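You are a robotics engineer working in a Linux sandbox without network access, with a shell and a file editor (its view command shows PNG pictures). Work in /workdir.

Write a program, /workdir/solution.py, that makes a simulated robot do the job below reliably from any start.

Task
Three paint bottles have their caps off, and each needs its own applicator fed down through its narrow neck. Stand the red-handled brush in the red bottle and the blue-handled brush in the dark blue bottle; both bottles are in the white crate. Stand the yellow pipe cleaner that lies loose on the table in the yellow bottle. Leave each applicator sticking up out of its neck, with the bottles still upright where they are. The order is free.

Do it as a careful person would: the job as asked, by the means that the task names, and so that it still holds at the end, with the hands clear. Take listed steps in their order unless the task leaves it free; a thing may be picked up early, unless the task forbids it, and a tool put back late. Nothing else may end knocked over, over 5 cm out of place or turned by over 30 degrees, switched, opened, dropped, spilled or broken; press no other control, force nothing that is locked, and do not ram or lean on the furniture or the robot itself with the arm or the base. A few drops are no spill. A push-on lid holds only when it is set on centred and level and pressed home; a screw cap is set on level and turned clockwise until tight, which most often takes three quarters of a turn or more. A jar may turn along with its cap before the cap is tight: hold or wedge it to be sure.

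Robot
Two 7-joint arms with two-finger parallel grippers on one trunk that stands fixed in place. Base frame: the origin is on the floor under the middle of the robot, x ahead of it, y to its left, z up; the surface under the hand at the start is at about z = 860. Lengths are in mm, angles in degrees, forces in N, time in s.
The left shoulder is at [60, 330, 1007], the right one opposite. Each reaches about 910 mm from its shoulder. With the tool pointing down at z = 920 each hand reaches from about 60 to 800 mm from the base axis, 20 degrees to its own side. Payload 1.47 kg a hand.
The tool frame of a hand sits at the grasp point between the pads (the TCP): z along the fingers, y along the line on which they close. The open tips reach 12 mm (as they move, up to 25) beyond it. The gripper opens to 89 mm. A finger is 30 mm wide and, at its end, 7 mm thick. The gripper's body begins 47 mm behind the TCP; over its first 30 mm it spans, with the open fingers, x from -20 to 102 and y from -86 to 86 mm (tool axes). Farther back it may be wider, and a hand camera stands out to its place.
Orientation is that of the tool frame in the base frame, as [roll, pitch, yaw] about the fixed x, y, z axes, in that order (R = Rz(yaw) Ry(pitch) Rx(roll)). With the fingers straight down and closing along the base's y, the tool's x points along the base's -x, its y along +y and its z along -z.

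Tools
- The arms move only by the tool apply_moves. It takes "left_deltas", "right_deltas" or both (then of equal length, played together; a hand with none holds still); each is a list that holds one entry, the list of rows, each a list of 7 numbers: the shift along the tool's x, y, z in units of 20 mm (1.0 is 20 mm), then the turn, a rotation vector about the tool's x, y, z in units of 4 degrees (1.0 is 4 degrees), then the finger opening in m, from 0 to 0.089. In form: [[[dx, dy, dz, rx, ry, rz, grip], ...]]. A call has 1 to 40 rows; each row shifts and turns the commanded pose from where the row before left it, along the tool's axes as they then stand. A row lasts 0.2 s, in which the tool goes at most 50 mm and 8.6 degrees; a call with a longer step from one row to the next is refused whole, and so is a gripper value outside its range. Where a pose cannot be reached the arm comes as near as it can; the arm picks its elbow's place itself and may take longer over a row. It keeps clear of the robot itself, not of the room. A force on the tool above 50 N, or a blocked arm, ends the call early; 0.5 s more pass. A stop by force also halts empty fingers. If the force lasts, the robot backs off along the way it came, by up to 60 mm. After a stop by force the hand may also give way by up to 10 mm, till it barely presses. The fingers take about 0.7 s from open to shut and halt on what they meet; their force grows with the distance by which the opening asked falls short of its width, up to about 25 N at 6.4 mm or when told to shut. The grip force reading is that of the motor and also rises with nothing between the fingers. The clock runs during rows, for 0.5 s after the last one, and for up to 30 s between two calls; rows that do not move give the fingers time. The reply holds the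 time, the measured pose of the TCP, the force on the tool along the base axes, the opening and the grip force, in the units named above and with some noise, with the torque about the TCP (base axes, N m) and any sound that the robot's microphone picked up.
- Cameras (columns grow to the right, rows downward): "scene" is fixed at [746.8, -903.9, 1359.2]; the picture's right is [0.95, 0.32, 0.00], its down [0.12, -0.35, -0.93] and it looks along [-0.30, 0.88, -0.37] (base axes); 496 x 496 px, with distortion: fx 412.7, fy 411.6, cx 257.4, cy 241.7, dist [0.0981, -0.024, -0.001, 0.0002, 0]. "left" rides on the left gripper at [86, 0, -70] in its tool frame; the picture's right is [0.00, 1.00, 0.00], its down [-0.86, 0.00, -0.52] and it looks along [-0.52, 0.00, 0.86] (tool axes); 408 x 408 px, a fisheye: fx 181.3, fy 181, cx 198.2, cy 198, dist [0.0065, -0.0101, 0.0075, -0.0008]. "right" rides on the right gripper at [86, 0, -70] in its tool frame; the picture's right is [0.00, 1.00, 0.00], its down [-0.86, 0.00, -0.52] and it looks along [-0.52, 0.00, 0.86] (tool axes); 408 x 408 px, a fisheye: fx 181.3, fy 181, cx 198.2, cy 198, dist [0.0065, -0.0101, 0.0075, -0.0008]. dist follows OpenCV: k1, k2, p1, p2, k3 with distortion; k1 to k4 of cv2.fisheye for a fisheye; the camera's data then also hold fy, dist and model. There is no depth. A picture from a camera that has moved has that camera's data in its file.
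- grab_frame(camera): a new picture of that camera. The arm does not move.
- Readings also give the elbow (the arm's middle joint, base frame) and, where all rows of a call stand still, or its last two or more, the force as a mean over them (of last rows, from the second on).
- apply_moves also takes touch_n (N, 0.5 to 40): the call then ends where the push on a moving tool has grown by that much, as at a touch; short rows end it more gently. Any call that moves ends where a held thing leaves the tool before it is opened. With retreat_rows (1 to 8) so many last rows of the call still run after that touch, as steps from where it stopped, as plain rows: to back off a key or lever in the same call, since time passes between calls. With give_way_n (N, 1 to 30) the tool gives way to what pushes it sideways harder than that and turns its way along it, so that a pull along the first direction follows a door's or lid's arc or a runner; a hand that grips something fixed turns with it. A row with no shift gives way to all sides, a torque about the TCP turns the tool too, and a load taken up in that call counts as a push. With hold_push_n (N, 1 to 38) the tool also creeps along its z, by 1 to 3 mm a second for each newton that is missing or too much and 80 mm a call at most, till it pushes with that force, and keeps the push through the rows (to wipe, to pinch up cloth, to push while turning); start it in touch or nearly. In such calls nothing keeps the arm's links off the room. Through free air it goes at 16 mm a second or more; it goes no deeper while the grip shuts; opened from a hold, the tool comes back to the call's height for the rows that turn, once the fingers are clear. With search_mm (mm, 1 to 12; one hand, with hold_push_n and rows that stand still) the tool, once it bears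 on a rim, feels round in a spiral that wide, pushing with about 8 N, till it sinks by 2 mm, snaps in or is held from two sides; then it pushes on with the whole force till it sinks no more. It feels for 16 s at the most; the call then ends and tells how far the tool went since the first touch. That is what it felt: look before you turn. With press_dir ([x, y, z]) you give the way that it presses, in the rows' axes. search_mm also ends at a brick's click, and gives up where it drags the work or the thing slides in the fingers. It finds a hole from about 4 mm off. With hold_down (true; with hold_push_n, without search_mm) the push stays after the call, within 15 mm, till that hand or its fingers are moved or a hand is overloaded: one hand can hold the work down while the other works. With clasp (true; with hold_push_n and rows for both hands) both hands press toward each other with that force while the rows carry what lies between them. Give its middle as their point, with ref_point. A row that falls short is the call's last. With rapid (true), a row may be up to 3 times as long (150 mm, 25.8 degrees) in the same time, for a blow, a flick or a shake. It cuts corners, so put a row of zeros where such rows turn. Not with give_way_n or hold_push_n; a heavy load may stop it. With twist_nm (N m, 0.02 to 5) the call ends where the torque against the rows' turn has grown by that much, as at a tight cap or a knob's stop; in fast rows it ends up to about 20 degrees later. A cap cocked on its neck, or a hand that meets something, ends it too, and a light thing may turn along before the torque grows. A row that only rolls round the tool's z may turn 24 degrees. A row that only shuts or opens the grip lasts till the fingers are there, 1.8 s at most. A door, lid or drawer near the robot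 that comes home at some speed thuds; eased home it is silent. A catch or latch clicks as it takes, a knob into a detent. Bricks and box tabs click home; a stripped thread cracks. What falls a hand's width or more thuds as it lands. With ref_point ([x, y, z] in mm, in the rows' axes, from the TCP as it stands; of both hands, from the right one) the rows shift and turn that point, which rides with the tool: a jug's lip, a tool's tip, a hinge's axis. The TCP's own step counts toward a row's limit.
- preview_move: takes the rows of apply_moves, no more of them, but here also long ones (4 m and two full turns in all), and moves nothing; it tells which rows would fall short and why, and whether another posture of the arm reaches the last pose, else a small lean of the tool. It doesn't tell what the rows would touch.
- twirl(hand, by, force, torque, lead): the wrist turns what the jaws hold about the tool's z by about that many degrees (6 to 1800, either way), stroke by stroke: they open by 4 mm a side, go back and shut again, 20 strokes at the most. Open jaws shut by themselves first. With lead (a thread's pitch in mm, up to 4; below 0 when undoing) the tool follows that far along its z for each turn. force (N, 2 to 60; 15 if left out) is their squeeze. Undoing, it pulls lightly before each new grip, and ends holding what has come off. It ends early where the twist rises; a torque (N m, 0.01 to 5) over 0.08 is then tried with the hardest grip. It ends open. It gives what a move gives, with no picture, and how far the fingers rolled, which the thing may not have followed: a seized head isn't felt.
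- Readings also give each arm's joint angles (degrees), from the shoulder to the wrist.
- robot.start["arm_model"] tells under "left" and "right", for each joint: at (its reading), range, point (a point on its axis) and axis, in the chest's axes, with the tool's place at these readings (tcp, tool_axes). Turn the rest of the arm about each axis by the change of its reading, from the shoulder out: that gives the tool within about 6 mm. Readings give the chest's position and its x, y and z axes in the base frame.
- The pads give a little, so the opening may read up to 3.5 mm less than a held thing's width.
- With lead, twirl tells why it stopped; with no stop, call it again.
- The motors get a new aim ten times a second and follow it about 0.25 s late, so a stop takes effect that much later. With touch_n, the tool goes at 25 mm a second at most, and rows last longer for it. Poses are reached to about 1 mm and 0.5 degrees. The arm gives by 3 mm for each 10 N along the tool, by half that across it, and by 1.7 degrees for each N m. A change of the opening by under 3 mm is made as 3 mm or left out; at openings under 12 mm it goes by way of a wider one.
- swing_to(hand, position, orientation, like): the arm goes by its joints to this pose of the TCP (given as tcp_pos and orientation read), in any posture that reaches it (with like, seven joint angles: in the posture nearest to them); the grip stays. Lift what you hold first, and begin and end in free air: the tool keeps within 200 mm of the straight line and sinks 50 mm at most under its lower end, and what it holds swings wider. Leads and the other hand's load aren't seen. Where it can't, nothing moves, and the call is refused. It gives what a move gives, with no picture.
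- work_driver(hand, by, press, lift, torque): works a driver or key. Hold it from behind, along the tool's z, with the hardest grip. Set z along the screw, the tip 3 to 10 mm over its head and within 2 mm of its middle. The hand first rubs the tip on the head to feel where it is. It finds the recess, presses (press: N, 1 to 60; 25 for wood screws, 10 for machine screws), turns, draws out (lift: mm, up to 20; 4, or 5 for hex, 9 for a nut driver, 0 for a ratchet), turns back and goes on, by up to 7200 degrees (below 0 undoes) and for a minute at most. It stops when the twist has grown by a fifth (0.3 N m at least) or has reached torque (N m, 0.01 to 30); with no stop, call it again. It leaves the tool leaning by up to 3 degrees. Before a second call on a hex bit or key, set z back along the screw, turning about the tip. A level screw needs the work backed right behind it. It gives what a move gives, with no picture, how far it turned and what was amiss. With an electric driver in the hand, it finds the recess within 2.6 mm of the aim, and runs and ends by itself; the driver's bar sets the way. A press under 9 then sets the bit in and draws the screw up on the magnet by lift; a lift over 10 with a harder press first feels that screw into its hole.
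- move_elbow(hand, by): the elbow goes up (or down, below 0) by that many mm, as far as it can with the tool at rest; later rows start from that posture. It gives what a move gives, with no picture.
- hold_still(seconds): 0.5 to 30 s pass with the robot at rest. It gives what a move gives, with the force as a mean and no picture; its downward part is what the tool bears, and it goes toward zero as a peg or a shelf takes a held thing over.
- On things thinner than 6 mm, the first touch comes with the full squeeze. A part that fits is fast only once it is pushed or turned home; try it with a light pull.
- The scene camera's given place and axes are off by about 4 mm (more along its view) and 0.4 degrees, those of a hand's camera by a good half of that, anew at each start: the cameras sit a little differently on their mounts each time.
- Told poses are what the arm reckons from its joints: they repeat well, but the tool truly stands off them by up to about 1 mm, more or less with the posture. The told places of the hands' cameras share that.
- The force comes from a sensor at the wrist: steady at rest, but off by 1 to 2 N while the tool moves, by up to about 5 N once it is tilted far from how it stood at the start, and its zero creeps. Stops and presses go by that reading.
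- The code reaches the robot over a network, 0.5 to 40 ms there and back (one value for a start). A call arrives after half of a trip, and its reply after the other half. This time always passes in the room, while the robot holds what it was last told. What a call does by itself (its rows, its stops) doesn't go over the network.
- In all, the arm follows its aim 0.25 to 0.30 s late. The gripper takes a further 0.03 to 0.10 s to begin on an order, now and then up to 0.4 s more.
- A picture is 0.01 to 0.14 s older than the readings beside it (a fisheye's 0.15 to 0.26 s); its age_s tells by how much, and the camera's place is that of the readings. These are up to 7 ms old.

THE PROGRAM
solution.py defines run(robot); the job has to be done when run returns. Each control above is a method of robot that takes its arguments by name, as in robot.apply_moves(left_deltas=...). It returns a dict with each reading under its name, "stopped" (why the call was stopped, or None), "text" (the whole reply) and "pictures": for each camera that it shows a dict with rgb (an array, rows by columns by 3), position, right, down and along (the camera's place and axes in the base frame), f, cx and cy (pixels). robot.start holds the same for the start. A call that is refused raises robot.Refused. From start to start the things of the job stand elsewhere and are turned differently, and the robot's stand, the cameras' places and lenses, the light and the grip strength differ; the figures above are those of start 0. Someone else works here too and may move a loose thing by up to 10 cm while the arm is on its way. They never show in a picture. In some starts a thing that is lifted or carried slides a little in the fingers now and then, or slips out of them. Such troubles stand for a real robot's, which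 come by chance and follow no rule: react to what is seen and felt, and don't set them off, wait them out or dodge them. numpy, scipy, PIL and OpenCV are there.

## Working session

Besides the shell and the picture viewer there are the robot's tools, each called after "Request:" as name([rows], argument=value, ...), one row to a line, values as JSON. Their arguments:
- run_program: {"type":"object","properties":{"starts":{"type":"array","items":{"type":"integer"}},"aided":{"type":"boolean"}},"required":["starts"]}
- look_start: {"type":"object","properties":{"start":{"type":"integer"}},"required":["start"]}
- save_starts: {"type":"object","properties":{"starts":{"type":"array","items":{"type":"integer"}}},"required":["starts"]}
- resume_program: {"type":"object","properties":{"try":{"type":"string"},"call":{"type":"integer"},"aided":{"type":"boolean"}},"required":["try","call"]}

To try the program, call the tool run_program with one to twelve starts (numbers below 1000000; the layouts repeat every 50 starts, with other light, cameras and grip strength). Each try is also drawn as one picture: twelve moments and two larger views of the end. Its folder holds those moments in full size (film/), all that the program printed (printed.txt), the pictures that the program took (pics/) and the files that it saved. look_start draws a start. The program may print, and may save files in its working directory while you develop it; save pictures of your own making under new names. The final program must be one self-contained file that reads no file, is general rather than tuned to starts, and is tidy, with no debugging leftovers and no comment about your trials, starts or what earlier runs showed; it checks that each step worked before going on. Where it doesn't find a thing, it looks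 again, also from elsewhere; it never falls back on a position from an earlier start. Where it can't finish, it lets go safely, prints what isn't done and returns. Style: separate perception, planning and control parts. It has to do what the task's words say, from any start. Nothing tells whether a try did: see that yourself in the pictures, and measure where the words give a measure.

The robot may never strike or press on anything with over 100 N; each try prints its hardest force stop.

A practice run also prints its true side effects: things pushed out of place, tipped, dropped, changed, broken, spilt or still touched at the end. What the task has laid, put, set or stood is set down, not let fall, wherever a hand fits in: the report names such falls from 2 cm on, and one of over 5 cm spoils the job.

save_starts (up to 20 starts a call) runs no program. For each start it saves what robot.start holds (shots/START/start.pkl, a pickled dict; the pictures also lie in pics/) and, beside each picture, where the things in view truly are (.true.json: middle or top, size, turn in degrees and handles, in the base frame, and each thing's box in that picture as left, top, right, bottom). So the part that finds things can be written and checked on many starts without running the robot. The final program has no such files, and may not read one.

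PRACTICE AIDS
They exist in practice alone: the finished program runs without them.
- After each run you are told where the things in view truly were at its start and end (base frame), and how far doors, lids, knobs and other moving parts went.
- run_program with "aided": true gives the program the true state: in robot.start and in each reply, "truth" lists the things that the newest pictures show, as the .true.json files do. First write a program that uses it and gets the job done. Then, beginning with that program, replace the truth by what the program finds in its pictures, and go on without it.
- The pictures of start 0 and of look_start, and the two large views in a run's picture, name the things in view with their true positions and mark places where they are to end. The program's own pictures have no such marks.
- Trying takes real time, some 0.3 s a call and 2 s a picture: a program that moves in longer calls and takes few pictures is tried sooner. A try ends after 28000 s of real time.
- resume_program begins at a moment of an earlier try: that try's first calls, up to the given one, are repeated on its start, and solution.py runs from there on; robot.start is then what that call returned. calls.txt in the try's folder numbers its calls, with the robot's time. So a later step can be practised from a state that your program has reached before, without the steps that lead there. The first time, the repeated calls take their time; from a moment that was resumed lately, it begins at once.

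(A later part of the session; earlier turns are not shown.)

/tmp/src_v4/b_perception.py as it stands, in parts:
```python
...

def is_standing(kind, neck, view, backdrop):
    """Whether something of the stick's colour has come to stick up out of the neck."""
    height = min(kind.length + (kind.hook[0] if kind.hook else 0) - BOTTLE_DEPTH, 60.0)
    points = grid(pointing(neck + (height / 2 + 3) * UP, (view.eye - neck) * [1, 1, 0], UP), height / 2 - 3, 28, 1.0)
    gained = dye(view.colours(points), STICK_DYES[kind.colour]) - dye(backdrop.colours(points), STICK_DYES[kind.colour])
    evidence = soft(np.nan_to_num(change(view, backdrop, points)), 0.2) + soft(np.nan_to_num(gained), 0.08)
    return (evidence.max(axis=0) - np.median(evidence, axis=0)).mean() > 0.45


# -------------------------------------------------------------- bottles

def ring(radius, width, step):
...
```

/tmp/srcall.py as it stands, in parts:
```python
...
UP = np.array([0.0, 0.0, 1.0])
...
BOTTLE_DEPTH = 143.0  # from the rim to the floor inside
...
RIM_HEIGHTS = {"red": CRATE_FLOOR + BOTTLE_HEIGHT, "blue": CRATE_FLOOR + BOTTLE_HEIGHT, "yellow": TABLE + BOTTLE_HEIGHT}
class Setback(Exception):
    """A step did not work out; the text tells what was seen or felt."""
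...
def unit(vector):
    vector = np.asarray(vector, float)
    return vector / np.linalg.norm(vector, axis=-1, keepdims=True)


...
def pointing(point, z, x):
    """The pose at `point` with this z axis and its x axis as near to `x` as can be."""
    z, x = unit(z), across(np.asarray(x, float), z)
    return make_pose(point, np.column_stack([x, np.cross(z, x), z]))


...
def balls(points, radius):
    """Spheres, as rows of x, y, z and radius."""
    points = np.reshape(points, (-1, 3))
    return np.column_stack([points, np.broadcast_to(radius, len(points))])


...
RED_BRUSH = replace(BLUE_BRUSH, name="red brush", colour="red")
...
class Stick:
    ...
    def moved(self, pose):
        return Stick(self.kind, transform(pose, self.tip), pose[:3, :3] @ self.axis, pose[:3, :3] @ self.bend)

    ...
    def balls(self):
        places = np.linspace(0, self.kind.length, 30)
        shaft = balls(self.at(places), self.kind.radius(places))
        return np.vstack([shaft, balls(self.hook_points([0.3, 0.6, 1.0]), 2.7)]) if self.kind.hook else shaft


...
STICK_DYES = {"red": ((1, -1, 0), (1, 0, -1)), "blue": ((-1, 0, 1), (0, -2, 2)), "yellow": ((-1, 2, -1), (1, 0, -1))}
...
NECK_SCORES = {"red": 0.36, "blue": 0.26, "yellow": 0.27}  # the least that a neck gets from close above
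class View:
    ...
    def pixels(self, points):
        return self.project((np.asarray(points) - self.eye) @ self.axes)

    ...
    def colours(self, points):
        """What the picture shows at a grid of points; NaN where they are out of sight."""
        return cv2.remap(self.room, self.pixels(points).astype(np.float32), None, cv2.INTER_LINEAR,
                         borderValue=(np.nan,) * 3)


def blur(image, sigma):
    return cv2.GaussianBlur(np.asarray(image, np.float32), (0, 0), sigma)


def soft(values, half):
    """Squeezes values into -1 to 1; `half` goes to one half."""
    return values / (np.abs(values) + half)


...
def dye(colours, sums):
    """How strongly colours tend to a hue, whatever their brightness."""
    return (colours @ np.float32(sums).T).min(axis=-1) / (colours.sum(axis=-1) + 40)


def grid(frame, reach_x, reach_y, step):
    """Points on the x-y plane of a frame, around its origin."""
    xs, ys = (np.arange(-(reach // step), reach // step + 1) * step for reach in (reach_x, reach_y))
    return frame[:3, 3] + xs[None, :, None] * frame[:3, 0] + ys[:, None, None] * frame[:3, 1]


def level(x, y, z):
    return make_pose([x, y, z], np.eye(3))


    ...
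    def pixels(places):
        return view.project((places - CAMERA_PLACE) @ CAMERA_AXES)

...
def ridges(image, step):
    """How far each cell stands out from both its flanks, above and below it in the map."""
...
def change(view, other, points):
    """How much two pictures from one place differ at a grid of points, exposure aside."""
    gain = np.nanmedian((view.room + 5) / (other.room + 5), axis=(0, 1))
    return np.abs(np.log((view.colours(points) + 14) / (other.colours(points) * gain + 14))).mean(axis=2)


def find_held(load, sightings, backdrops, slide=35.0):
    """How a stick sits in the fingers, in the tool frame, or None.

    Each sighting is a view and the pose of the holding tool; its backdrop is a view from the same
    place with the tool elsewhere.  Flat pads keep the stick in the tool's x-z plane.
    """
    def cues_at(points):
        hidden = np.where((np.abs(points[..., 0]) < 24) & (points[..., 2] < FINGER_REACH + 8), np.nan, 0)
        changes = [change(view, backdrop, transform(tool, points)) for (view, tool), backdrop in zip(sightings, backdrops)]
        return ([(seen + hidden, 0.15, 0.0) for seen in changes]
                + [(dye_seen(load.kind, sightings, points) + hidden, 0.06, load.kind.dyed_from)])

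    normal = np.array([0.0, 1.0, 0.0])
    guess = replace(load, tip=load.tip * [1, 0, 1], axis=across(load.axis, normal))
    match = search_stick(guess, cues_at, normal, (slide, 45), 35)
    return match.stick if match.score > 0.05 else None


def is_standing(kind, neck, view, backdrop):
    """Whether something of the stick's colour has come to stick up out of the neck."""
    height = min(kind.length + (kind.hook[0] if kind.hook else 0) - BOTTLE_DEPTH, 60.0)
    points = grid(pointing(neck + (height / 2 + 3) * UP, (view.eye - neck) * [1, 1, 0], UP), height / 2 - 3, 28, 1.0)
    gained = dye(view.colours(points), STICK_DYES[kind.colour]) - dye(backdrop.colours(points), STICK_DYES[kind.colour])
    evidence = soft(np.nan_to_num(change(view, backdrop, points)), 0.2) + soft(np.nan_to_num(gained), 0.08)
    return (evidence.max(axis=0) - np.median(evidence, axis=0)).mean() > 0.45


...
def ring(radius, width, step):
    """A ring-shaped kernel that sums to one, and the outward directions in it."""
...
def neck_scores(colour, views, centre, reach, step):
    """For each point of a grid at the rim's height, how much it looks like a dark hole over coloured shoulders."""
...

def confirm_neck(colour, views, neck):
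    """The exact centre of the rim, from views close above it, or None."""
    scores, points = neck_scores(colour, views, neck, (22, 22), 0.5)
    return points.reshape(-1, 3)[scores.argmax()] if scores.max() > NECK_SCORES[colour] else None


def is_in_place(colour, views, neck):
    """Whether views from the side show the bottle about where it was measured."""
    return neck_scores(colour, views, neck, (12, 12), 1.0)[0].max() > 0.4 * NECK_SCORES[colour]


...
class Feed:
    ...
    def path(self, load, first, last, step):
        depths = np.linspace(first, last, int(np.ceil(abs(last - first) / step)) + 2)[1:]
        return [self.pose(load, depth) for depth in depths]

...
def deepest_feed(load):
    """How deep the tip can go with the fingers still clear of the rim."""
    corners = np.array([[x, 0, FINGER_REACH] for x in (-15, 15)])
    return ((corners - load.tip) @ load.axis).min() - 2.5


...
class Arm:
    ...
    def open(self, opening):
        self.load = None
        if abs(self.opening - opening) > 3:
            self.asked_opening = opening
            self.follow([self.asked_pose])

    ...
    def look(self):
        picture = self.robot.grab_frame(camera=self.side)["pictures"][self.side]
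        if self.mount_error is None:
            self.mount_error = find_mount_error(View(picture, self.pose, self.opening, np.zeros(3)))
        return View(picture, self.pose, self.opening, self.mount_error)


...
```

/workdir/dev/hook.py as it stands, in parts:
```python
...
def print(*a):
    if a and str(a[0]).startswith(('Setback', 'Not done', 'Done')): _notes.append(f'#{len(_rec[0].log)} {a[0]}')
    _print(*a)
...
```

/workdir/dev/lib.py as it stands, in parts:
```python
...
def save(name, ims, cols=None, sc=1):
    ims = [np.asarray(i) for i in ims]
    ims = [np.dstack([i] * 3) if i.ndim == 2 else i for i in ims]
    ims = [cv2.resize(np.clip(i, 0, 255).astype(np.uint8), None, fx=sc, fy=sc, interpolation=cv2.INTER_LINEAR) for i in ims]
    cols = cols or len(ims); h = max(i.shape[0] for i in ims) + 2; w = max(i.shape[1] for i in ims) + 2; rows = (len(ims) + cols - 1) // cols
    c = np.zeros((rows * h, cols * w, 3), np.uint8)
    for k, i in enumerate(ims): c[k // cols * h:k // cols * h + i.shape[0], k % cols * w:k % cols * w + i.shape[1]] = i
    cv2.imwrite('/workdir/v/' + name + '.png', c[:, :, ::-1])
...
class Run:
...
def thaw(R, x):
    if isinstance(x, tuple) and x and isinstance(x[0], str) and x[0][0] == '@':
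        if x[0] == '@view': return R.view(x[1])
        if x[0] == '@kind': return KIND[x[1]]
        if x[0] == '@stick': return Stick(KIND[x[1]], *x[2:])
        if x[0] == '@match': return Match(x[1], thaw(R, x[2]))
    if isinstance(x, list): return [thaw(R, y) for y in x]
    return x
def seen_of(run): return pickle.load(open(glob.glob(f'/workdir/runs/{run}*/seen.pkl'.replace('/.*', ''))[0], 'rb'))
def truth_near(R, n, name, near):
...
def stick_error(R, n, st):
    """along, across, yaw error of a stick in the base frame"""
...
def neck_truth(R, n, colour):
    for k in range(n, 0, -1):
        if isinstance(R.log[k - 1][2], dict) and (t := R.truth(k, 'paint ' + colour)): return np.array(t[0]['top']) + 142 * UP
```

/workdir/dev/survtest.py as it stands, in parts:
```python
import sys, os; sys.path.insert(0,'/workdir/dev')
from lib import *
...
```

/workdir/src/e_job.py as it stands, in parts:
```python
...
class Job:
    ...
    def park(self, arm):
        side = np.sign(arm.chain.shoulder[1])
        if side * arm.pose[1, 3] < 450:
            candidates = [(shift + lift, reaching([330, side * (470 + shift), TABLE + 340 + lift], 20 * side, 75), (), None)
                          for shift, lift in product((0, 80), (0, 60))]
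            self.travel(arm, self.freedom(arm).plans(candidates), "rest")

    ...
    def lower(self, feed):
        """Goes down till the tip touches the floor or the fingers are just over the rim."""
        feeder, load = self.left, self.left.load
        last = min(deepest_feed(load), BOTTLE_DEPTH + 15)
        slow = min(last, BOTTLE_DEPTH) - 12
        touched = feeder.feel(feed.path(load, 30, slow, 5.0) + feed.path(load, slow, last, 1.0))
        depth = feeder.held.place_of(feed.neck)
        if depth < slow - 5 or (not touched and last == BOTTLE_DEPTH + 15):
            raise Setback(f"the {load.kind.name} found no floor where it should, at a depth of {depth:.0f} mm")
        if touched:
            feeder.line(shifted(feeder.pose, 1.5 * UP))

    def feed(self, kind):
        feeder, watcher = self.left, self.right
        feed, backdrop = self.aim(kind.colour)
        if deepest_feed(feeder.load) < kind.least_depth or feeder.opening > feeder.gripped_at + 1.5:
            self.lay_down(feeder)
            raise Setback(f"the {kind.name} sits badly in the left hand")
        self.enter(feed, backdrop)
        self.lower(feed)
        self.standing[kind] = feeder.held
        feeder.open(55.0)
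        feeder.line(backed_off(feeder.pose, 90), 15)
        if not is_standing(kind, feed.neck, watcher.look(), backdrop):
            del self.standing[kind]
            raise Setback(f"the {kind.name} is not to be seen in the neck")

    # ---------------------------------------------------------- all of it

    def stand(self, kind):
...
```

View /workdir/v/a.png

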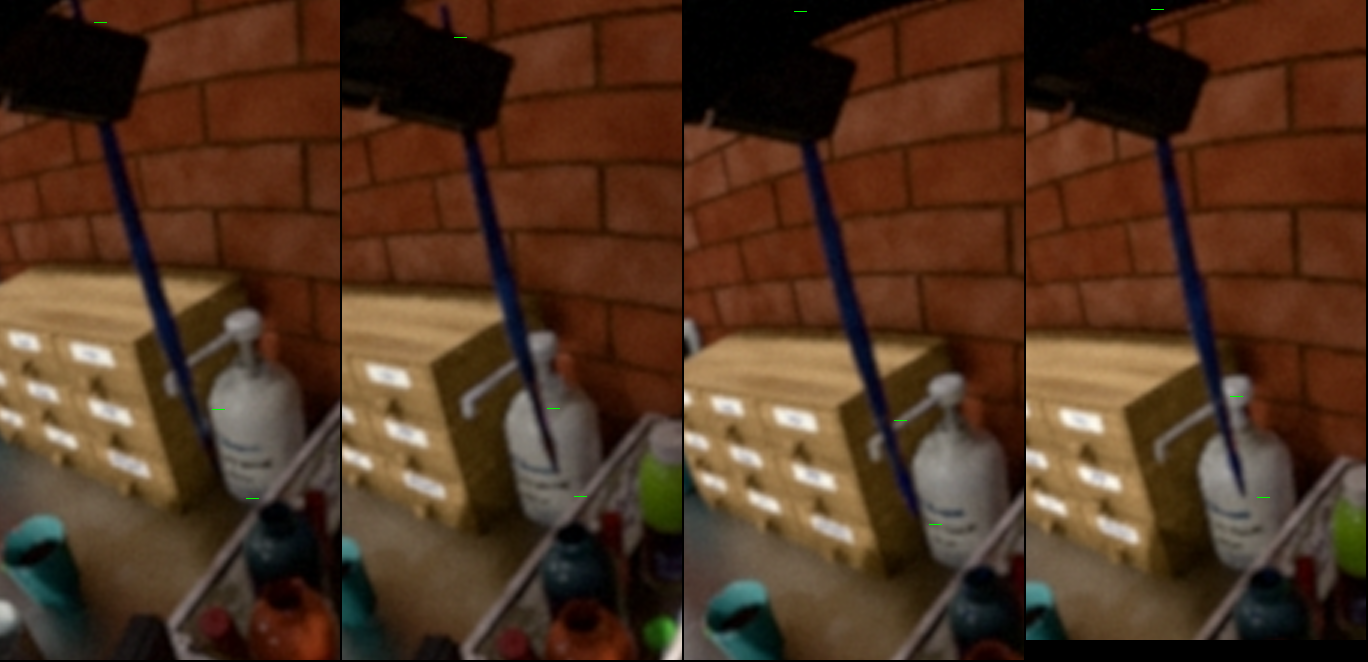

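```bash
cd /workdir; cat > /tmp/a.py <<'E'
import sys,os; sys.path.insert(0,'/workdir/dev')
from lib import *
import collections
D=collections.defaultdict(list)
for d in sorted(glob.glob('runs/01[35-7]_*')):
    run=os.path.basename(d)+'/.'; R=Run(run)
    for name,n,a,r,who in seen_of(run):
        if name=='find_held':
            a=thaw(R,a); r=thaw(R,r); w='aim' if 'aim' in who else 'enter' if 'enter' in who else 'offer'
            if r is None: print('none',run,n,w); continue
            e=stick_error(R,n,r.moved(a[1][-1][1]))
            if e: D[w,r.kind.name].append((e[0],e[1],run,n))
        if name=='is_standing':
            kind,neck,view,backdrop=thaw(R,a)
            height = min(kind.length + (kind.hook[0] if kind.hook else 0) - BOTTLE_DEPTH, 60.0)
            points = grid(pointing(neck + (height / 2 + 3) * UP, (view.eye - neck) * [1, 1, 0], UP), height / 2 - 3, 28, 1.0)
            gained = dye(view.colours(points), STICK_DYES[kind.colour]) - dye(backdrop.colours(points), STICK_DYES[kind.colour])
            ev = soft(np.nan_to_num(change(view, backdrop, points)), 0.2) + soft(np.nan_to_num(gained), 0.08)
            D['standing',kind.name].append(((ev.max(axis=0) - np.median(ev, axis=0)).mean(),0,run,n))
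        if name=='is_in_place':
            colour,views,neck=thaw(R,a); D['inplace',colour].append((neck_scores(colour, views, neck, (12, 12), 1.0)[0].max()/NECK_SCORES[colour],0,run,n))
        if name=='confirm_neck':
            colour,views,neck=thaw(R,a); t=neck_truth(R,n,colour); D['confirm',colour].append((neck_scores(colour, views, neck, (22, 22), .5)[0].max()/NECK_SCORES[colour],-1 if r is None or t is None else np.linalg.norm(r-t),run,n))
for k,v in sorted(D.items()):
    a=np.array([x[:2] for x in v]); print(k,len(v),'along',np.round(np.percentile(a[:,0],[0,5,50,95,100]),2).tolist(),'across',np.round(np.percentile(a[:,1],[50,95,100]),1).tolist(), min(v)[2:],max(v,key=lambda x:x[1])[2:])
E
python3 /tmp/a.py
```

```text
('aim', 'blue brush') 37 along [-13.53, -2.85, 0.87, 4.43, 5.01] across [1.6, 3.5, 4.6] ('017_start33/.', 89) ('017_start33/.', 89)
('aim', 'pipe cleaner') 35 along [-9.44, -8.82, -4.91, 0.16, 1.85] across [1.3, 8.1, 9.2] ('016_start22/.', 156) ('013_start17/.', 189)
('aim', 'red brush') 36 along [-3.48, -2.87, 1.13, 7.33, 8.17] across [1.3, 2.5, 3.4] ('016_start36/.', 181) ('013_start17/.', 142)
('confirm', 'blue') 36 along [1.06, 1.14, 1.46, 1.7, 1.83] across [2.1, 7.6, 7.9] ('016_start28/.', 31) ('013_start13/.', 29)
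('confirm', 'red') 36 along [1.32, 1.39, 1.54, 1.6, 1.62] across [1.5, 7.2, 7.3] ('015_start16/.', 81) ('013_start13/.', 76)
('confirm', 'yellow') 43 along [0.25, 0.28, 1.59, 2.02, 2.09] across [1.1, 2.0, 2.1] ('013_start10/.', 238) ('016_start29/.', 125)
('enter', 'blue brush') 37 along [-14.61, -0.64, 1.37, 7.87, 11.8] across [1.5, 3.2, 4.3] ('016_start26/.', 66) ('013_start14/.', 66)
('enter', 'pipe cleaner') 35 along [-6.86, 1.22, 11.98, 18.49, 19.18] across [1.7, 7.4, 11.1] ('016_start27/.', 189) ('013_start17/.', 193)
('enter', 'red brush') 36 along [-2.82, -0.21, 2.37, 28.33, 31.67] across [1.4, 3.1, 3.5] ('016_start27/.', 142) ('013_start17/.', 146)
('inplace', 'blue') 37 along [1.19, 1.39, 1.53, 1.81, 1.91] across [0.0, 0.0, 0.0] ('016_start28/.', 96) ('013_start10/.', 59)
('inplace', 'red') 36 along [0.92, 1.08, 1.38, 1.49, 1.57] across [0.0, 0.0, 0.0] ('015_start16/.', 115) ('013_start10/.', 106)
('inplace', 'yellow') 35 along [1.12, 1.14, 1.37, 1.67, 1.78] across [0.0, 0.0, 0.0] ('016_start25/.', 196) ('013_start10/.', 315)
('offer', 'blue brush') 37 along [-1.45, -0.81, 1.25, 3.69, 21.37] across [1.2, 2.7, 3.9] ('016_start24/.', 48) ('013_start17/.', 68)
('offer', 'pipe cleaner') 42 along [-2.13, -0.19, 2.16, 16.62, 18.3] across [2.7, 15.3, 17.6] ('016_start23/.', 141) ('013_start16/.', 211)
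('offer', 'red brush') 38 along [-2.65, -2.1, 1.01, 2.32, 2.65] across [1.0, 2.4, 3.2] ('016_start24/.', 97) ('016_start26/.', 125)
('standing', 'blue brush') 36 along [0.84, 0.93, 1.09, 1.25, 1.33] across [0.0, 0.0, 0.0] ('015_start10/.', 70) ('013_start10/.', 68)
('standing', 'pipe cleaner') 35 along [0.49, 0.71, 1.09, 1.32, 1.34] across [0.0, 0.0, 0.0] ('016_start23/.', 163) ('013_start10/.', 323)
('standing', 'red brush') 36 along [0.91, 0.94, 1.09, 1.24, 1.32] across [0.0, 0.0, 0.0] ('016_start29/.', 117) ('013_start10/.', 115)
```

```bash
cd /workdir; python3 dev/score.py confirm_neck 015 016 017 | awk '{print}' | sed 's/  */ /g' | awk -F'[][]' '{split($2,a," "); if (a[1]*a[1]+a[2]*a[2]+a[3]*a[3]>7) print}' | cut -c1-110 | head -20; cat > /tmp/a.py <<'E'
import sys,os; sys.path.insert(0,'/workdir/dev')
from lib import *
out=[]
for d in sorted(glob.glob('runs/01[35-7]_*')):
    run=os.path.basename(d)+'/.'; R=Run(run)
    for name,n,a,r,who in seen_of(run):
        if name=='is_standing' and a[0][1]=='pipe cleaner':
            kind,neck,view,backdrop=thaw(R,a)
            height = min(kind.length + (kind.hook[0] if kind.hook else 0) - BOTTLE_DEPTH, 60.0)
            points = grid(pointing(neck + (height / 2 + 3) * UP, (view.eye - neck) * [1, 1, 0], UP), height / 2 - 3, 28, 1.0)
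            gained = dye(view.colours(points), STICK_DYES[kind.colour]) - dye(backdrop.colours(points), STICK_DYES[kind.colour])
            ev = soft(np.nan_to_num(change(view, backdrop, points)), 0.2) + soft(np.nan_to_num(gained), 0.08)
            c=view.pixels(neck+15*UP).astype(int)
            out.append(((ev.max(axis=0) - np.median(ev, axis=0)).mean(),run,[v.rgb[c[1]-45:c[1]+45,c[0]-45:c[0]+45] for v in (backdrop,view)]))
out.sort(key=lambda o:o[0]); print([(round(float(o[0]),2),o[1]) for o in out[:5]])
save('a',[o[2][0] for o in out[:5]]+[o[2][1] for o in out[:5]],5,2.5)
E
python3 /tmp/a.py
```

```text
015/16 #81 confirm_neck red measure [1.5 2.5 0. ] 
016/22 #31 confirm_neck blue measure [1.5 5.5 0. ] 
016/23 #31 confirm_neck blue measure at [ 847.5 75. 1013. ] 
016/24 #31 confirm_neck blue measure [-1. 2.5 0. ] 
016/28 #31 confirm_neck blue measure [2. 3.5 0. ] 
[(0.49, '016_start23/.'), (0.64, '017_start34/.'), (0.73, '013_start10/.'), (0.81, '015_start10/.'), (0.95, '016_start24/.')]
```

View /workdir/v/a.png

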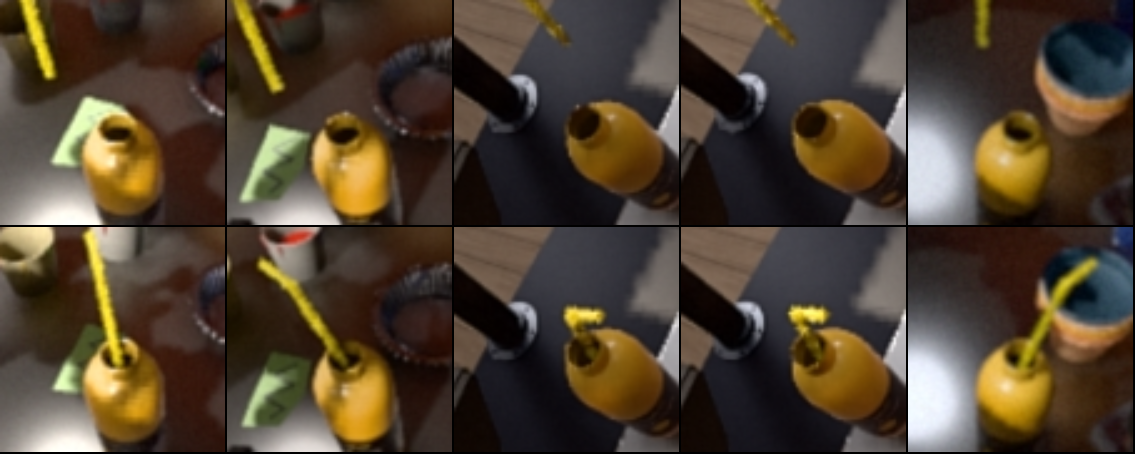

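```bash
cd /workdir; cat > /tmp/a.py <<'E'
import sys,os; sys.path.insert(0,'/workdir/dev')
from lib import *
import collections
D=collections.defaultdict(list)
def f(kind,neck,view,backdrop):
    height = min(kind.length + (kind.hook[0] if kind.hook else 0) - BOTTLE_DEPTH, 60.0)
    points = grid(pointing(neck + (height / 2 + 3) * UP, (view.eye - neck) * [1, 1, 0], UP), height / 2 - 3, 28, 1.0)
    gained = soft(np.nan_to_num(dye(view.colours(points), STICK_DYES[kind.colour]) - dye(backdrop.colours(points), STICK_DYES[kind.colour])),0.08)
    ch=soft(np.nan_to_num(change(view, backdrop, points)), 0.2)
    g=lambda ev:(ev.max(axis=0) - np.median(ev, axis=0)).mean()
    return g(ch),g(gained),g(ch+gained),np.nan_to_num(ridges(ch+gained,1.0)).max(axis=0).mean(),gained.max(axis=0).mean(),(ch+gained).max(axis=0).mean()
for d in sorted(glob.glob('runs/01[1-35-7]_*')):
    run=os.path.basename(d)+'/.'; R=Run(run)
    if not os.path.exists(d+'/seen.pkl'): continue
    for name,n,a,r,who in seen_of(run):
        if name=='is_standing':
            kind,neck,view,backdrop=thaw(R,a); b=a[3][1]
            D['pos',kind.name].append(f(kind,neck,view,backdrop))
            if kind.hook: D['neg',kind.name].append(f(kind,neck,R.view(b+2),backdrop))
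            D['neg-reversed',kind.name].append(f(kind,neck,backdrop,view))
            o=RED_BRUSH if kind.hook else kind
            for s in (-45,45):
                side=np.cross(UP,unit((view.eye-neck)*[1,1,0]))*s
                D['neg-aside',kind.name].append(f(kind,neck+side*1.2,view,backdrop))
np.set_printoptions(precision=2)
for k,v in sorted(D.items()): v=np.array(v); print(k,len(v),v.min(0) if k[0]=='pos' else v.max(0), np.percentile(v,10 if k[0]=='pos' else 90,axis=0))
ims=[]
for run in ('016_start22/.','016_start28/.'):
    R=Run(run)
    name,n,a,r,who=[s for s in seen_of(run) if s[0]=='confirm_neck'][0]; c,views,neck=thaw(R,a); t=neck_truth(R,n,c)
    for v in views:
        P=grid(level(*t),35,35,0.25); im=np.nan_to_num(v.colours(P)); im=np.ascontiguousarray((255*(im/255)**.6).astype(np.uint8))
        cv2.circle(im,(140,140),42,(0,255,0),1); cv2.circle(im,tuple((140+(r-t)[:2]*4).astype(int).tolist()),42,(255,0,255),1); ims.append(im)
save('a',ims,3,1.2)
E
python3 /tmp/a.py
```

```text
('neg', 'pipe cleaner') 41 [0.57 0.46 0.92 0.74 0.47 1.07] [0.52 0.32 0.65 0.45 0.35 0.84]
('neg-aside', 'blue brush') 84 [0.43 0.71 1.05 0.89 0.76 1.62] [0.39 0.6  0.87 0.65 0.71 1.53]
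('neg-aside', 'pipe cleaner') 82 [0.68 0.67 1.15 0.95 0.65 1.38] [0.56 0.45 0.78 0.48 0.39 0.99]
('neg-aside', 'red brush') 84 [0.45 0.72 0.99 0.89 0.68 1.4 ] [0.39 0.56 0.81 0.59 0.58 1.19]
('neg-reversed', 'blue brush') 42 [0.58 0.87 1.12 0.89 0.71 1.48] [0.5  0.74 0.98 0.69 0.65 1.33]
('neg-reversed', 'pipe cleaner') 41 [0.65 0.79 1.19 0.92 0.71 1.48] [0.57 0.58 1.04 0.77 0.57 1.31]
('neg-reversed', 'red brush') 42 [0.56 0.71 0.96 0.69 0.65 1.33] [0.45 0.59 0.87 0.64 0.54 1.14]
('pos', 'blue brush') 42 [0.31 0.4  0.72 0.36 0.54 1.2 ] [0.36 0.5  0.96 0.66 0.6  1.37]
('pos', 'pipe cleaner') 41 [0.1  0.34 0.49 0.36 0.61 1.27] [0.17 0.58 0.87 0.57 0.66 1.3 ]
('pos', 'red brush') 42 [0.27 0.54 0.88 0.77 0.66 1.33] [0.33 0.58 0.95 0.88 0.7  1.4 ]
```

View /workdir/v/a.png

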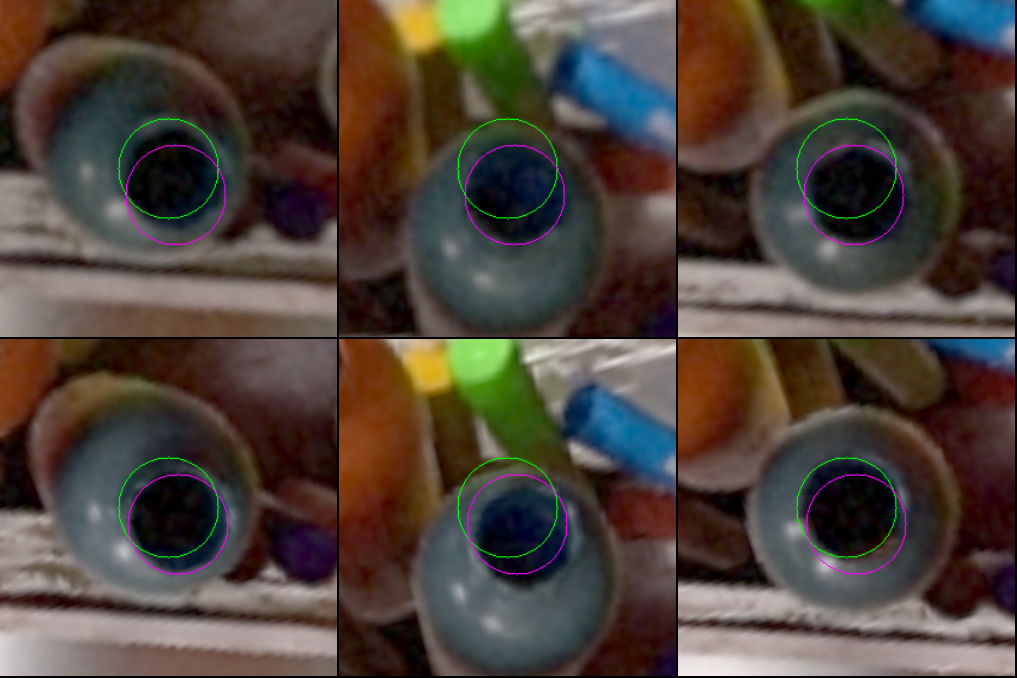

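```bash
cd /workdir; cat > /tmp/a.py <<'E'
import sys,os; sys.path.insert(0,'/workdir/dev')
from lib import *
import collections
D=collections.defaultdict(list)
def f(kind,neck,view,backdrop):
    height = min(kind.length + (kind.hook[0] if kind.hook else 0) - BOTTLE_DEPTH, 60.0)
    reach=45
    points = grid(pointing(neck + (height / 2 + 1) * UP, (view.eye - neck) * [1, 1, 0], UP), height / 2 - 1, reach, 1.0)
    d=dye(view.colours(points), STICK_DYES[kind.colour]); b=dye(backdrop.colours(points), STICK_DYES[kind.colour])
    ch=change(view, backdrop, points)
    h=np.arange(points.shape[1])
    def line(ev):
        ev=np.nan_to_num(ev)
        return max(ev[np.round(reach+o+s*h).astype(int),h].mean() for o in range(-12,13) for s in np.arange(-.5,.51,.05))
    return line(soft(ridges(d-b,1.),.06)),line(soft(ridges(d,1.),.06)),line(soft(ridges(d.clip(0),1.),.06)),line(soft(ridges(d.clip(0)-b.clip(0),1.),.06)),line(soft(d.clip(0)-b.clip(0),.06)),line(soft(ridges(ch,1.),.15))
for d in sorted(glob.glob('runs/01[1-35-7]_*')):
    run=os.path.basename(d)+'/.'; R=Run(run)
    if not os.path.exists(d+'/seen.pkl'): continue
    errs=[]
    for name,n,a,r,who in seen_of(run):
        if name=='is_standing':
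            kind,neck,view,backdrop=thaw(R,a); b=a[3][1]
            D['pos',kind.name].append(f(kind,neck,view,backdrop))
            D['neg',kind.name].append(f(kind,neck,R.view(b+2),backdrop))
            D['neg-reversed',kind.name].append(f(kind,neck,backdrop,view))
            for s in (-60,60):
                side=np.cross(UP,unit((view.eye-neck)*[1,1,0]))*s
                D['neg-aside',kind.name].append(f(kind,neck+side,view,backdrop))
        if name=='confirm_neck' and r is not None and (t:=neck_truth(R,n,a[0])) is not None: errs.append((r-t)[:2])
    if run>'016': print(run,'mount',R.err['left'],R.err['right'],*errs)
np.set_printoptions(precision=2)
for k,v in sorted(D.items()): v=np.array(v); print(k,len(v),v.min(0) if k[0]=='pos' else v.max(0), np.percentile(v,10 if k[0]=='pos' else 90,axis=0))
E
python3 /tmp/a.py
```

```text
016_start19/. mount [ 0.   3.  -1.8] [ 1.4 -0.2  3.1] [1. 1.] [ 1.5 -0.5] [ 1.  -0.5]
016_start20/. mount [-0.2  0.5  1.1] [ 3.2 -0.7 -0.8] [0.5 0.5] [ 0.5 -0.5] [ 0.5 -1. ]
016_start21/. mount [0.  0.3 1.2] [ 2.5 -1.9 -4.4] [-1.5  1.5] [-1.   0.5] [-1.5  0. ]
016_start22/. mount [-0.1 -0.2 -0.1] [-0.3  1.8  3.5] [1.5 5.5] [0.5 2.5] [0.5 1.5]
016_start23/. mount [-0.7 -1.9  1. ] [-2.4  2.7  1. ] [-1.  -0.5] [-1.5  0. ]
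016_start24/. mount [ 2.7 -0.1 -3.9] [ 2.  -0.9 -3.8] [-1.   2.5] [-1.5  1. ] [-1.  1.]
016_start25/. mount [ 0.1 -0.2  3.8] [-1.1  1.8  1.4] [-0.5  0.5] [-1.  -1.5] [-1.  0.]
016_start26/. mount [-1.   1.3 -0.3] [ 0.8 -1.1 -2. ] [0.5 1. ] [ 0. -1.] [0. 0.]
016_start27/. mount [ 1.1  0.  -1.9] [0.8 2.6 0.7] [1. 1.] [1. 0.] [ 0.5 -1.5]
016_start28/. mount [ 2.2 -0.6 -1.4] [ 2.3 -1.3 -4.6] [2.  3.5] [1. 1.] [1.  0.5]
016_start29/. mount [0.8 1.1 2.7] [ 1.7 -0.3 -0.6] [-0.5 -1. ] [-1.  -1.5] [-1.5 -1.5]
016_start36/. mount [ 0.6 -1.6  0. ] [-1.6  0.9  0. ] [2.  1.5] [ 1. -1.] [ 0.5 -1.5]
017_start26/. mount [-1.   1.3 -0.3] [ 0.8 -1.1 -2. ] [0.5 0. ] [0. 0.] [-0.5  0. ]
017_start30/. mount [0.3 0.6 0.6] [ 3.7  0.6 -0.4] [0.  0.5] [0.  0.5] [ 0.  -1.5]
017_start31/. mount [ 6.9 -0.3 -4.8] [ 3.3  1.6 -1.1] [0.5 1.5] [-0.5  0. ] [-0.5 -1. ]
017_start32/. mount [ 1.1  0.2 -2.7] [ 1.9 -0.5 -1.7] [0. 1.] [-0.5  1. ] [-0.5 -0.5]
017_start33/. mount [ 0.6 -1.2 -0.3] [ 0.1 -0.8 -0.5] [1.  0.5] [ 1.  -0.5] [1.5 0. ]
017_start34/. mount [-2.2 -1.2  3.6] [ 0.6 -0.2  1.1] [0.5 2. ] [0.  0.5] [0.5 0.5]
017_start35/. mount [-0.7  0.6 -1.8] [0.2 0.1 1. ] [0.5 0. ] [ 0.  -1.5] [ 0. -2.]
017_start37/. mount [-1.   1.1  1.5] [ 0.  -0.5  3.1] [0. 0.] [-0.5 -1. ] [0. 0.]
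017_start38/. mount [-0.3 -2.1  4.3] [ 0.6 -1.4 -0.8] [2.  1.5] [ 1.5 -0.5] [2. 0.]
017_start39/. mount [-2.   1.3  0.2] [-2.7  0.6  1.5] [0. 2.] [-0.5  1.5] [-1.   0.5]
('neg', 'blue brush') 42 [0.23 0.2  0.2  0.11 0.17 0.4 ] [0.18 0.16 0.11 0.07 0.08 0.33]
('neg', 'pipe cleaner') 41 [0.35 0.59 0.56 0.35 0.38 0.5 ] [0.22 0.54 0.51 0.22 0.27 0.45]
('neg', 'red brush') 42 [0.41 0.31 0.31 0.26 0.38 0.34] [0.18 0.19 0.2  0.18 0.27 0.3 ]
('neg-aside', 'blue brush') 84 [0.54 0.56 0.2  0.13 0.17 0.42] [0.29 0.2  0.09 0.03 0.04 0.26]
('neg-aside', 'pipe cleaner') 82 [0.57 0.61 0.31 0.13 0.45 0.6 ] [0.29 0.34 0.02 0.02 0.05 0.39]
('neg-aside', 'red brush') 84 [0.6  0.83 0.83 0.6  0.66 0.44] [0.41 0.79 0.79 0.42 0.5  0.26]
('neg-reversed', 'blue brush') 42 [0.37 0.19 0.18 0.15 0.17 0.81] [0.3  0.12 0.12 0.11 0.11 0.79]
('neg-reversed', 'pipe cleaner') 41 [0.47 0.57 0.54 0.4  0.32 0.73] [0.33 0.53 0.52 0.31 0.25 0.68]
('neg-reversed', 'red brush') 42 [0.5  0.26 0.26 0.3  0.36 0.75] [0.4  0.18 0.18 0.25 0.28 0.71]
('pos', 'blue brush') 42 [0.32 0.31 0.04 0.03 0.07 0.41] [0.51 0.48 0.14 0.14 0.18 0.47]
('pos', 'pipe cleaner') 41 [0.29 0.33 0.33 0.35 0.65 0.12] [0.62 0.62 0.62 0.64 0.7  0.29]
('pos', 'red brush') 42 [0.44 0.58 0.58 0.45 0.57 0.33] [0.66 0.69 0.69 0.66 0.71 0.56]
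```

```bash
cd /workdir; cat > /tmp/a.py <<'E'
import sys,os; sys.path.insert(0,'/workdir/dev')
from lib import *
import collections, srcall as S
D=collections.defaultdict(list); E=collections.defaultdict(list)
def f(kind,neck,view,backdrop):
    height = min(kind.length + (kind.hook[0] if kind.hook else 0) - BOTTLE_DEPTH, 45.0)
    reach=45
    points = grid(pointing(neck + (height / 2 + 1) * UP, (view.eye - neck) * [1, 1, 0], UP), height / 2 - 1, reach, 1.0)
    d=dye(view.colours(points), STICK_DYES[kind.colour]); b=dye(backdrop.colours(points), STICK_DYES[kind.colour])
    ch=change(view, backdrop, points)
    h=np.arange(points.shape[1])
    def line(ev):
        ev=np.nan_to_num(ev)
        return max(ev[np.round(reach+o+s*h).astype(int),h].mean() for o in range(-10,11) for s in np.arange(-.4,.41,.05))
    g=soft(d-b,.06); gr=soft(ridges(d-b,1.),.06); cr=soft(ridges(ch,1.),.15); gc=soft(d.clip(0)-b.clip(0),.06)
    return line(g),line(gr),line((g+gr)/2),line((g+cr)/2),line((gc+gr)/2),line((gc+gr+cr)/3),line(soft(d-b,.15))
def holes(colour,views,centre,radius,width):
    step=.5; points = grid(level(*centre[:2], RIM_HEIGHTS[colour]), 22, 22, step)
    rim, ox, oy = ring(radius, width, step); H=[]
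    for view in views:
        seen = view.colours(points)
        sy, sx = np.nan_to_num(np.gradient(blur(np.log(seen.max(axis=2) + 12), 0.7 / step), step))
        size = np.hypot(sx, sy) + 0.1
        H.append(cv2.filter2D(sx / size, -1, rim * ox) + cv2.filter2D(sy / size, -1, rim * oy))
    H=np.mean(H,0)[34:-34,34:-34]; return points[34:-34,34:-34].reshape(-1,3)[H.argmax()]
for d in sorted(glob.glob('runs/01[1-35-7]_*')):
    run=os.path.basename(d)+'/.'; R=Run(run)
    if not os.path.exists(d+'/seen.pkl'): continue
    for name,n,a,r,who in seen_of(run):
        if name=='is_standing':
            kind,neck,view,backdrop=thaw(R,a); b=a[3][1]
            D['pos',kind.name].append(f(kind,neck,view,backdrop))
            D['neg',kind.name].append(f(kind,neck,R.view(b+2),backdrop))
            D['neg-reversed',kind.name].append(f(kind,neck,backdrop,view))
            for s in (-60,60):
                side=np.cross(UP,unit((view.eye-neck)*[1,1,0]))*s
                D['neg-aside',kind.name].append(f(kind,neck+side,view,backdrop))
        if name=='confirm_neck' and r is not None and (t:=neck_truth(R,n,a[0])) is not None:
            c,views,neck=thaw(R,a); neck=np.r_[neck[:2],RIM_HEIGHTS[c]]; r=confirm_neck(c,views,neck)
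            if r is None: print('none',run,n); continue
            E[c,'now'].append((r-t)[:2])
            for rad,w in product((8.5,9.5,10.5),(.7,1.5)): E[c,f'{rad} {w}'].append((holes(c,views,r,rad,w)-t)[:2])
np.set_printoptions(precision=2)
for k,v in sorted(D.items()): v=np.array(v); print(k,len(v),v.min(0) if k[0]=='pos' else v.max(0), np.percentile(v,10 if k[0]=='pos' else 90,axis=0))
for k,v in sorted(E.items()): v=np.array(v); print(k,len(v),v.mean(0),v.std(0),np.sort(np.linalg.norm(v,axis=1))[-3:])
E
python3 /tmp/a.py
```

```text
('neg', 'blue brush') 42 [0.43 0.22 0.31 0.22 0.18 0.15 0.27] [0.36 0.15 0.23 0.19 0.1  0.1  0.2 ]
('neg', 'pipe cleaner') 41 [0.41 0.34 0.37 0.38 0.36 0.36 0.22] [0.3  0.22 0.24 0.3  0.23 0.24 0.15]
('neg', 'red brush') 42 [0.41 0.28 0.34 0.31 0.26 0.19 0.25] [0.33 0.2  0.25 0.21 0.21 0.13 0.18]
('neg-aside', 'blue brush') 84 [0.75 0.66 0.69 0.48 0.33 0.26 0.57] [0.68 0.37 0.5  0.38 0.19 0.13 0.48]
('neg-aside', 'pipe cleaner') 82 [0.6  0.57 0.58 0.41 0.3  0.3  0.37] [0.27 0.26 0.23 0.25 0.15 0.14 0.14]
('neg-aside', 'red brush') 84 [0.68 0.64 0.64 0.41 0.64 0.44 0.47] [0.55 0.48 0.51 0.31 0.51 0.32 0.35]
('neg-reversed', 'blue brush') 42 [0.6  0.44 0.51 0.49 0.28 0.23 0.38] [0.56 0.34 0.41 0.26 0.22 0.14 0.35]
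('neg-reversed', 'pipe cleaner') 41 [0.53 0.35 0.35 0.48 0.31 0.35 0.36] [0.34 0.23 0.2  0.26 0.16 0.17 0.22]
('neg-reversed', 'red brush') 42 [0.58 0.57 0.47 0.45 0.47 0.34 0.36] [0.44 0.51 0.4  0.26 0.37 0.19 0.28]
('pos', 'blue brush') 42 [0.52 0.28 0.4  0.38 0.18 0.19 0.32] [0.64 0.57 0.62 0.68 0.39 0.5  0.42]
('pos', 'pipe cleaner') 41 [0.66 0.29 0.53 0.25 0.53 0.29 0.44] [0.71 0.62 0.66 0.42 0.66 0.42 0.49]
('pos', 'red brush') 42 [0.5  0.33 0.4  0.52 0.4  0.51 0.36] [0.69 0.67 0.68 0.59 0.68 0.62 0.51]
('blue', '10.5 0.7') 40 [0.39 1.27] [1.03 1.17] [3.2  4.03 5.7 ]
('blue', '10.5 1.5') 40 [0.25 1.27] [1.08 1.08] [3.35 3.61 5.22]
('blue', '8.5 0.7') 40 [0.23 0.88] [1.01 1.15] [2.69 2.83 5.7 ]
('blue', '8.5 1.5') 40 [0.19 1.11] [1.05 1.1 ] [2.92 3.2  5.7 ]
('blue', '9.5 0.7') 40 [0.46 1.09] [0.99 1.07] [2.92 3.2  5.22]
('blue', '9.5 1.5') 40 [0.3  1.16] [0.99 1.1 ] [2.92 3.2  5.7 ]
('blue', 'now') 40 [0.4  1.36] [1.02 1.11] [3.2  4.03 5.7 ]
('red', '10.5 0.7') 42 [0.07 0.13] [0.96 0.98] [2.24 2.5  2.92]
('red', '10.5 1.5') 42 [0.   0.13] [0.98 1.04] [2.55 2.83 2.92]
('red', '8.5 0.7') 42 [-0.15  0.07] [0.98 0.85] [2.12 2.24 2.5 ]
('red', '8.5 1.5') 42 [-0.25  0.04] [0.92 0.87] [2.12 2.24 2.5 ]
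('red', '9.5 0.7') 42 [0.1  0.15] [0.98 1.01] [2.55 2.69 2.83]
('red', '9.5 1.5') 42 [-0.04  0.1 ] [0.95 0.98] [2.5  2.55 2.83]
('red', 'now') 42 [0.14 0.19] [0.96 0.97] [2.12 2.55 2.92]
('yellow', '10.5 0.7') 43 [ 0.13 -0.24] [0.93 0.82] [2.   2.   2.12]
('yellow', '10.5 1.5') 43 [-0.03 -0.05] [0.94 0.81] [2.06 2.06 2.12]
('yellow', '8.5 0.7') 43 [ 0.14 -0.21] [1.   0.84] [2.24 2.24 2.55]
('yellow', '8.5 1.5') 43 [ 0.1  -0.17] [0.99 0.83] [2.06 2.06 2.24]
('yellow', '9.5 0.7') 43 [ 0.28 -0.23] [0.98 0.8 ] [2.06 2.06 2.06]
('yellow', '9.5 1.5') 43 [ 0.13 -0.16] [0.97 0.83] [2.06 2.12 2.24]
('yellow', 'now') 43 [ 0.08 -0.22] [0.93 0.81] [2.   2.06 2.12]
```

```bash
cd /workdir; python3 - <<'E'
def sub(path, old, new):
    s=open(path).read(); assert s.count(old)==1,(path,old,s.count(old)); open(path,'w').write(s.replace(old,new))
b='src/b_perception.py'; e='src/e_job.py'
s=open(b).read(); i=s.index('def is_standing'); j=s.index('# -------------------------------------------------------------- bottles')
open(b,'w').write(s[:i]+'''def is_standing(kind, neck, view, backdrop):
    """Whether a line of the stick's colour has come to rise from the neck."""
    heights = np.arange(2.0, min(kind.length + (kind.hook[0] if kind.hook else 0) - BOTTLE_DEPTH, 45.0))
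    side = unit(np.cross(UP, view.eye - neck))
    lines = np.array([neck + offset * side + np.outer(heights, UP + slope * side)
                      for offset, slope in product(range(-10, 11), np.linspace(-0.4, 0.4, 17))])
    now, before = (dye(seen.colours(lines), STICK_DYES[kind.colour]) for seen in (view, backdrop))
    return soft(np.nan_to_num(now - before), 0.06).mean(axis=1).max() > 0.4


'''+s[j:])
sub(e,'''        last = min(deepest_feed(load), BOTTLE_DEPTH + 15)
''','''        too_deep = BOTTLE_DEPTH + 22
        last = min(deepest_feed(load), too_deep)
''')
sub(e,'(not touched and last == BOTTLE_DEPTH + 15)','(not touched and last == too_deep)')
sub(e,'''        if not is_standing(kind, feed.neck, watcher.look(), backdrop):
            del self.standing[kind]
            raise Setback(f"the {kind.name} is not to be seen in the neck")
''','''        if not is_standing(kind, feed.neck, watcher.look(), backdrop):
            self.park(feeder)
            if not is_standing(kind, feed.neck, watcher.look(), backdrop):
                self.clutter = np.vstack([self.clutter, self.standing.pop(kind).balls()])
                raise Setback(f"the {kind.name} is not to be seen in the neck")
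''')
E
python3 dev/score.py -r is_standing 013 015 016 017 | awk '{print $NF}' | sort | uniq -c; python3 dev/fake.py 5 | tail -2; ./build.sh; dev/p.sh 017_start26 112 158 160 | grep -v survey
```

```text
    107 True
Done: all three applicators stand in their bottles.
   122 moves, joint travel 3408, top 1295, 17s
  #112 181s apply pick_up/pinch/line r [411.7, -11.8, 898.7] q [35, 5, 7, 122, 0, 52, 29] F [0.2, 0.2, -0.8] w 23.5 
  #113 184s apply pick_up/pinch/feel r [411.1, -11.2, 885.3] q [35, 6, 7, 123, -1, 50, 30] F [-0.6, 0.3, -0.7] w 23.5 STOP 10 (right hand): the force on the too
  #114 185s apply pick_up/pinch/grip r [411.1, -11.3, 885.3] q [35, 6, 7, 123, -1, 50, 30] F [-0.2, 0.3, -0.9] w 8.7 
  #115 187s apply pick_up/pinch/line r [411.2, -12.4, 1084.4] q [34, 0, 8, 98, 0, 82, 29] F [0.3, 0.0, -1.2] w 8.7 
  #116 188s swing hand_over/offer/~ r [411.2, -12.3, 1084.7] q [34, 0, 8, 98, 0, 82, 29] F [0.1, 0.0, -0.7] w 0.0 stopped (right hand): the held thing left the 
Setback: the red brush slipped out of the right hand.
  #136 213s swing pick_up/park/~ l [330.9, 469.2, 1200.1] q [-27, -39, 0, 116, 1, 88, -8] F [0.6, -0.1, -0.1] w 88.8 
  #137 214s swing pick_up/reach/swing r [397.0, -15.9, 1085.2] q [41, -3, 2, 101, 0, 82, 30] F [-0.4, -0.1, -0.5] w 88.8 
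  #138 pic right pick_up/pinch/look
  #139 216s apply pick_up/pinch/open r [398.0, -16.5, 1085.2] q [40, -3, 1, 101, 0, 82, 29] F [0.0, 0.3, -0.9] w 23.5 
  #140 224s apply pick_up/pinch/feel r [397.5, -16.0, 913.8] q [39, 1, 3, 123, 0, 54, 30] F [-0.3, 0.3, -1.0] w 23.5 
  #141 pic right pick_up/pinch/look
  #142 225s apply pick_up/pinch/line r [397.7, -15.8, 898.4] q [39, 3, 3, 125, 0, 51, 30] F [0.6, 0.2, -0.9] w 23.5 
  #143 228s apply pick_up/pinch/feel r [397.6, -15.6, 885.1] q [39, 4, 3, 126, 0, 49, 30] F [0.4, -0.1, -0.5] w 23.5 STOP 9 (right hand): the force on the tool 
  #144 229s apply pick_up/pinch/grip r [397.6, -15.6, 885.1] q [39, 4, 3, 126, 0, 49, 30] F [0.4, 0.1, -0.5] w 8.7 
  #145 232s apply pick_up/pinch/line r [397.9, -15.2, 1084.9] q [38, -3, 4, 101, 0, 82, 30] F [-0.4, -0.3, -0.8] w 4.5 
  #146 234s swing hand_over/offer/~ r [344.1, 35.0, 1168.7] q [28, -15, 1, 113, 50, 78, -38] F [-0.8, -0.2, -2.1] w 4.5 
  #147 237s swing hand_over/offer/~ r [425.1, -20.2, 1173.3] q [19, -26, 0, 142, 104, 61, -119] F [-0.1, 0.1, -1.8] w 4.5 
  #148 240s swing hand_over/offer/~ l [340.8, 46.8, 1223.5] q [44, -55, 0, 158, 0, 2, 0] F [1.1, -0.1, -0.6] w 88.8 
  #149 pic left hand_over/offer/measure_load/look
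  #150 241s apply hand_over/offer/measure_load/line r [419.3, -45.4, 1172.9] q [17, -28, -3, 144, 101, 64, -118] F [0.5, 0.2, -1.7] w 4.5 
  #151 pic left hand_over/offer/measure_load/look
  #152 244s swing hand_over/offer/lay_down/park/~ l [330.5, 470.2, 1200.0] q [-27, -39, 0, 116, 1, 88, -8] F [0.2, -0.2, -0.4] w 88.8 
  #153 247s swing hand_over/offer/lay_down/~ r [303.5, 51.8, 1166.8] q [37, -15, -2, 113, 48, 80, -91] F [-1.1, -0.6, -1.8] w 4.5 
  #154 249s swing hand_over/offer/lay_down/~ r [315.8, 64.8, 1084.7] q [52, -1, 5, 98, -1, 82, -77] F [0.0, 0.0, -0.7] w 4.5 
  #155 257s apply hand_over/offer/lay_down/feel r [316.0, 65.0, 896.7] q [50, 5, 6, 123, -2, 52, -76] F [0.0, -0.1, -0.7] w 0.0 STOP 39 (right hand): the held t
Setback: the red brush slipped out of the right hand.
  #156 260s apply get_clear/line r [315.1, 65.1, 1079.8] q [49, -1, 8, 100, 0, 81, -77] F [0.0, -0.1, -0.8] w 0.0 
```

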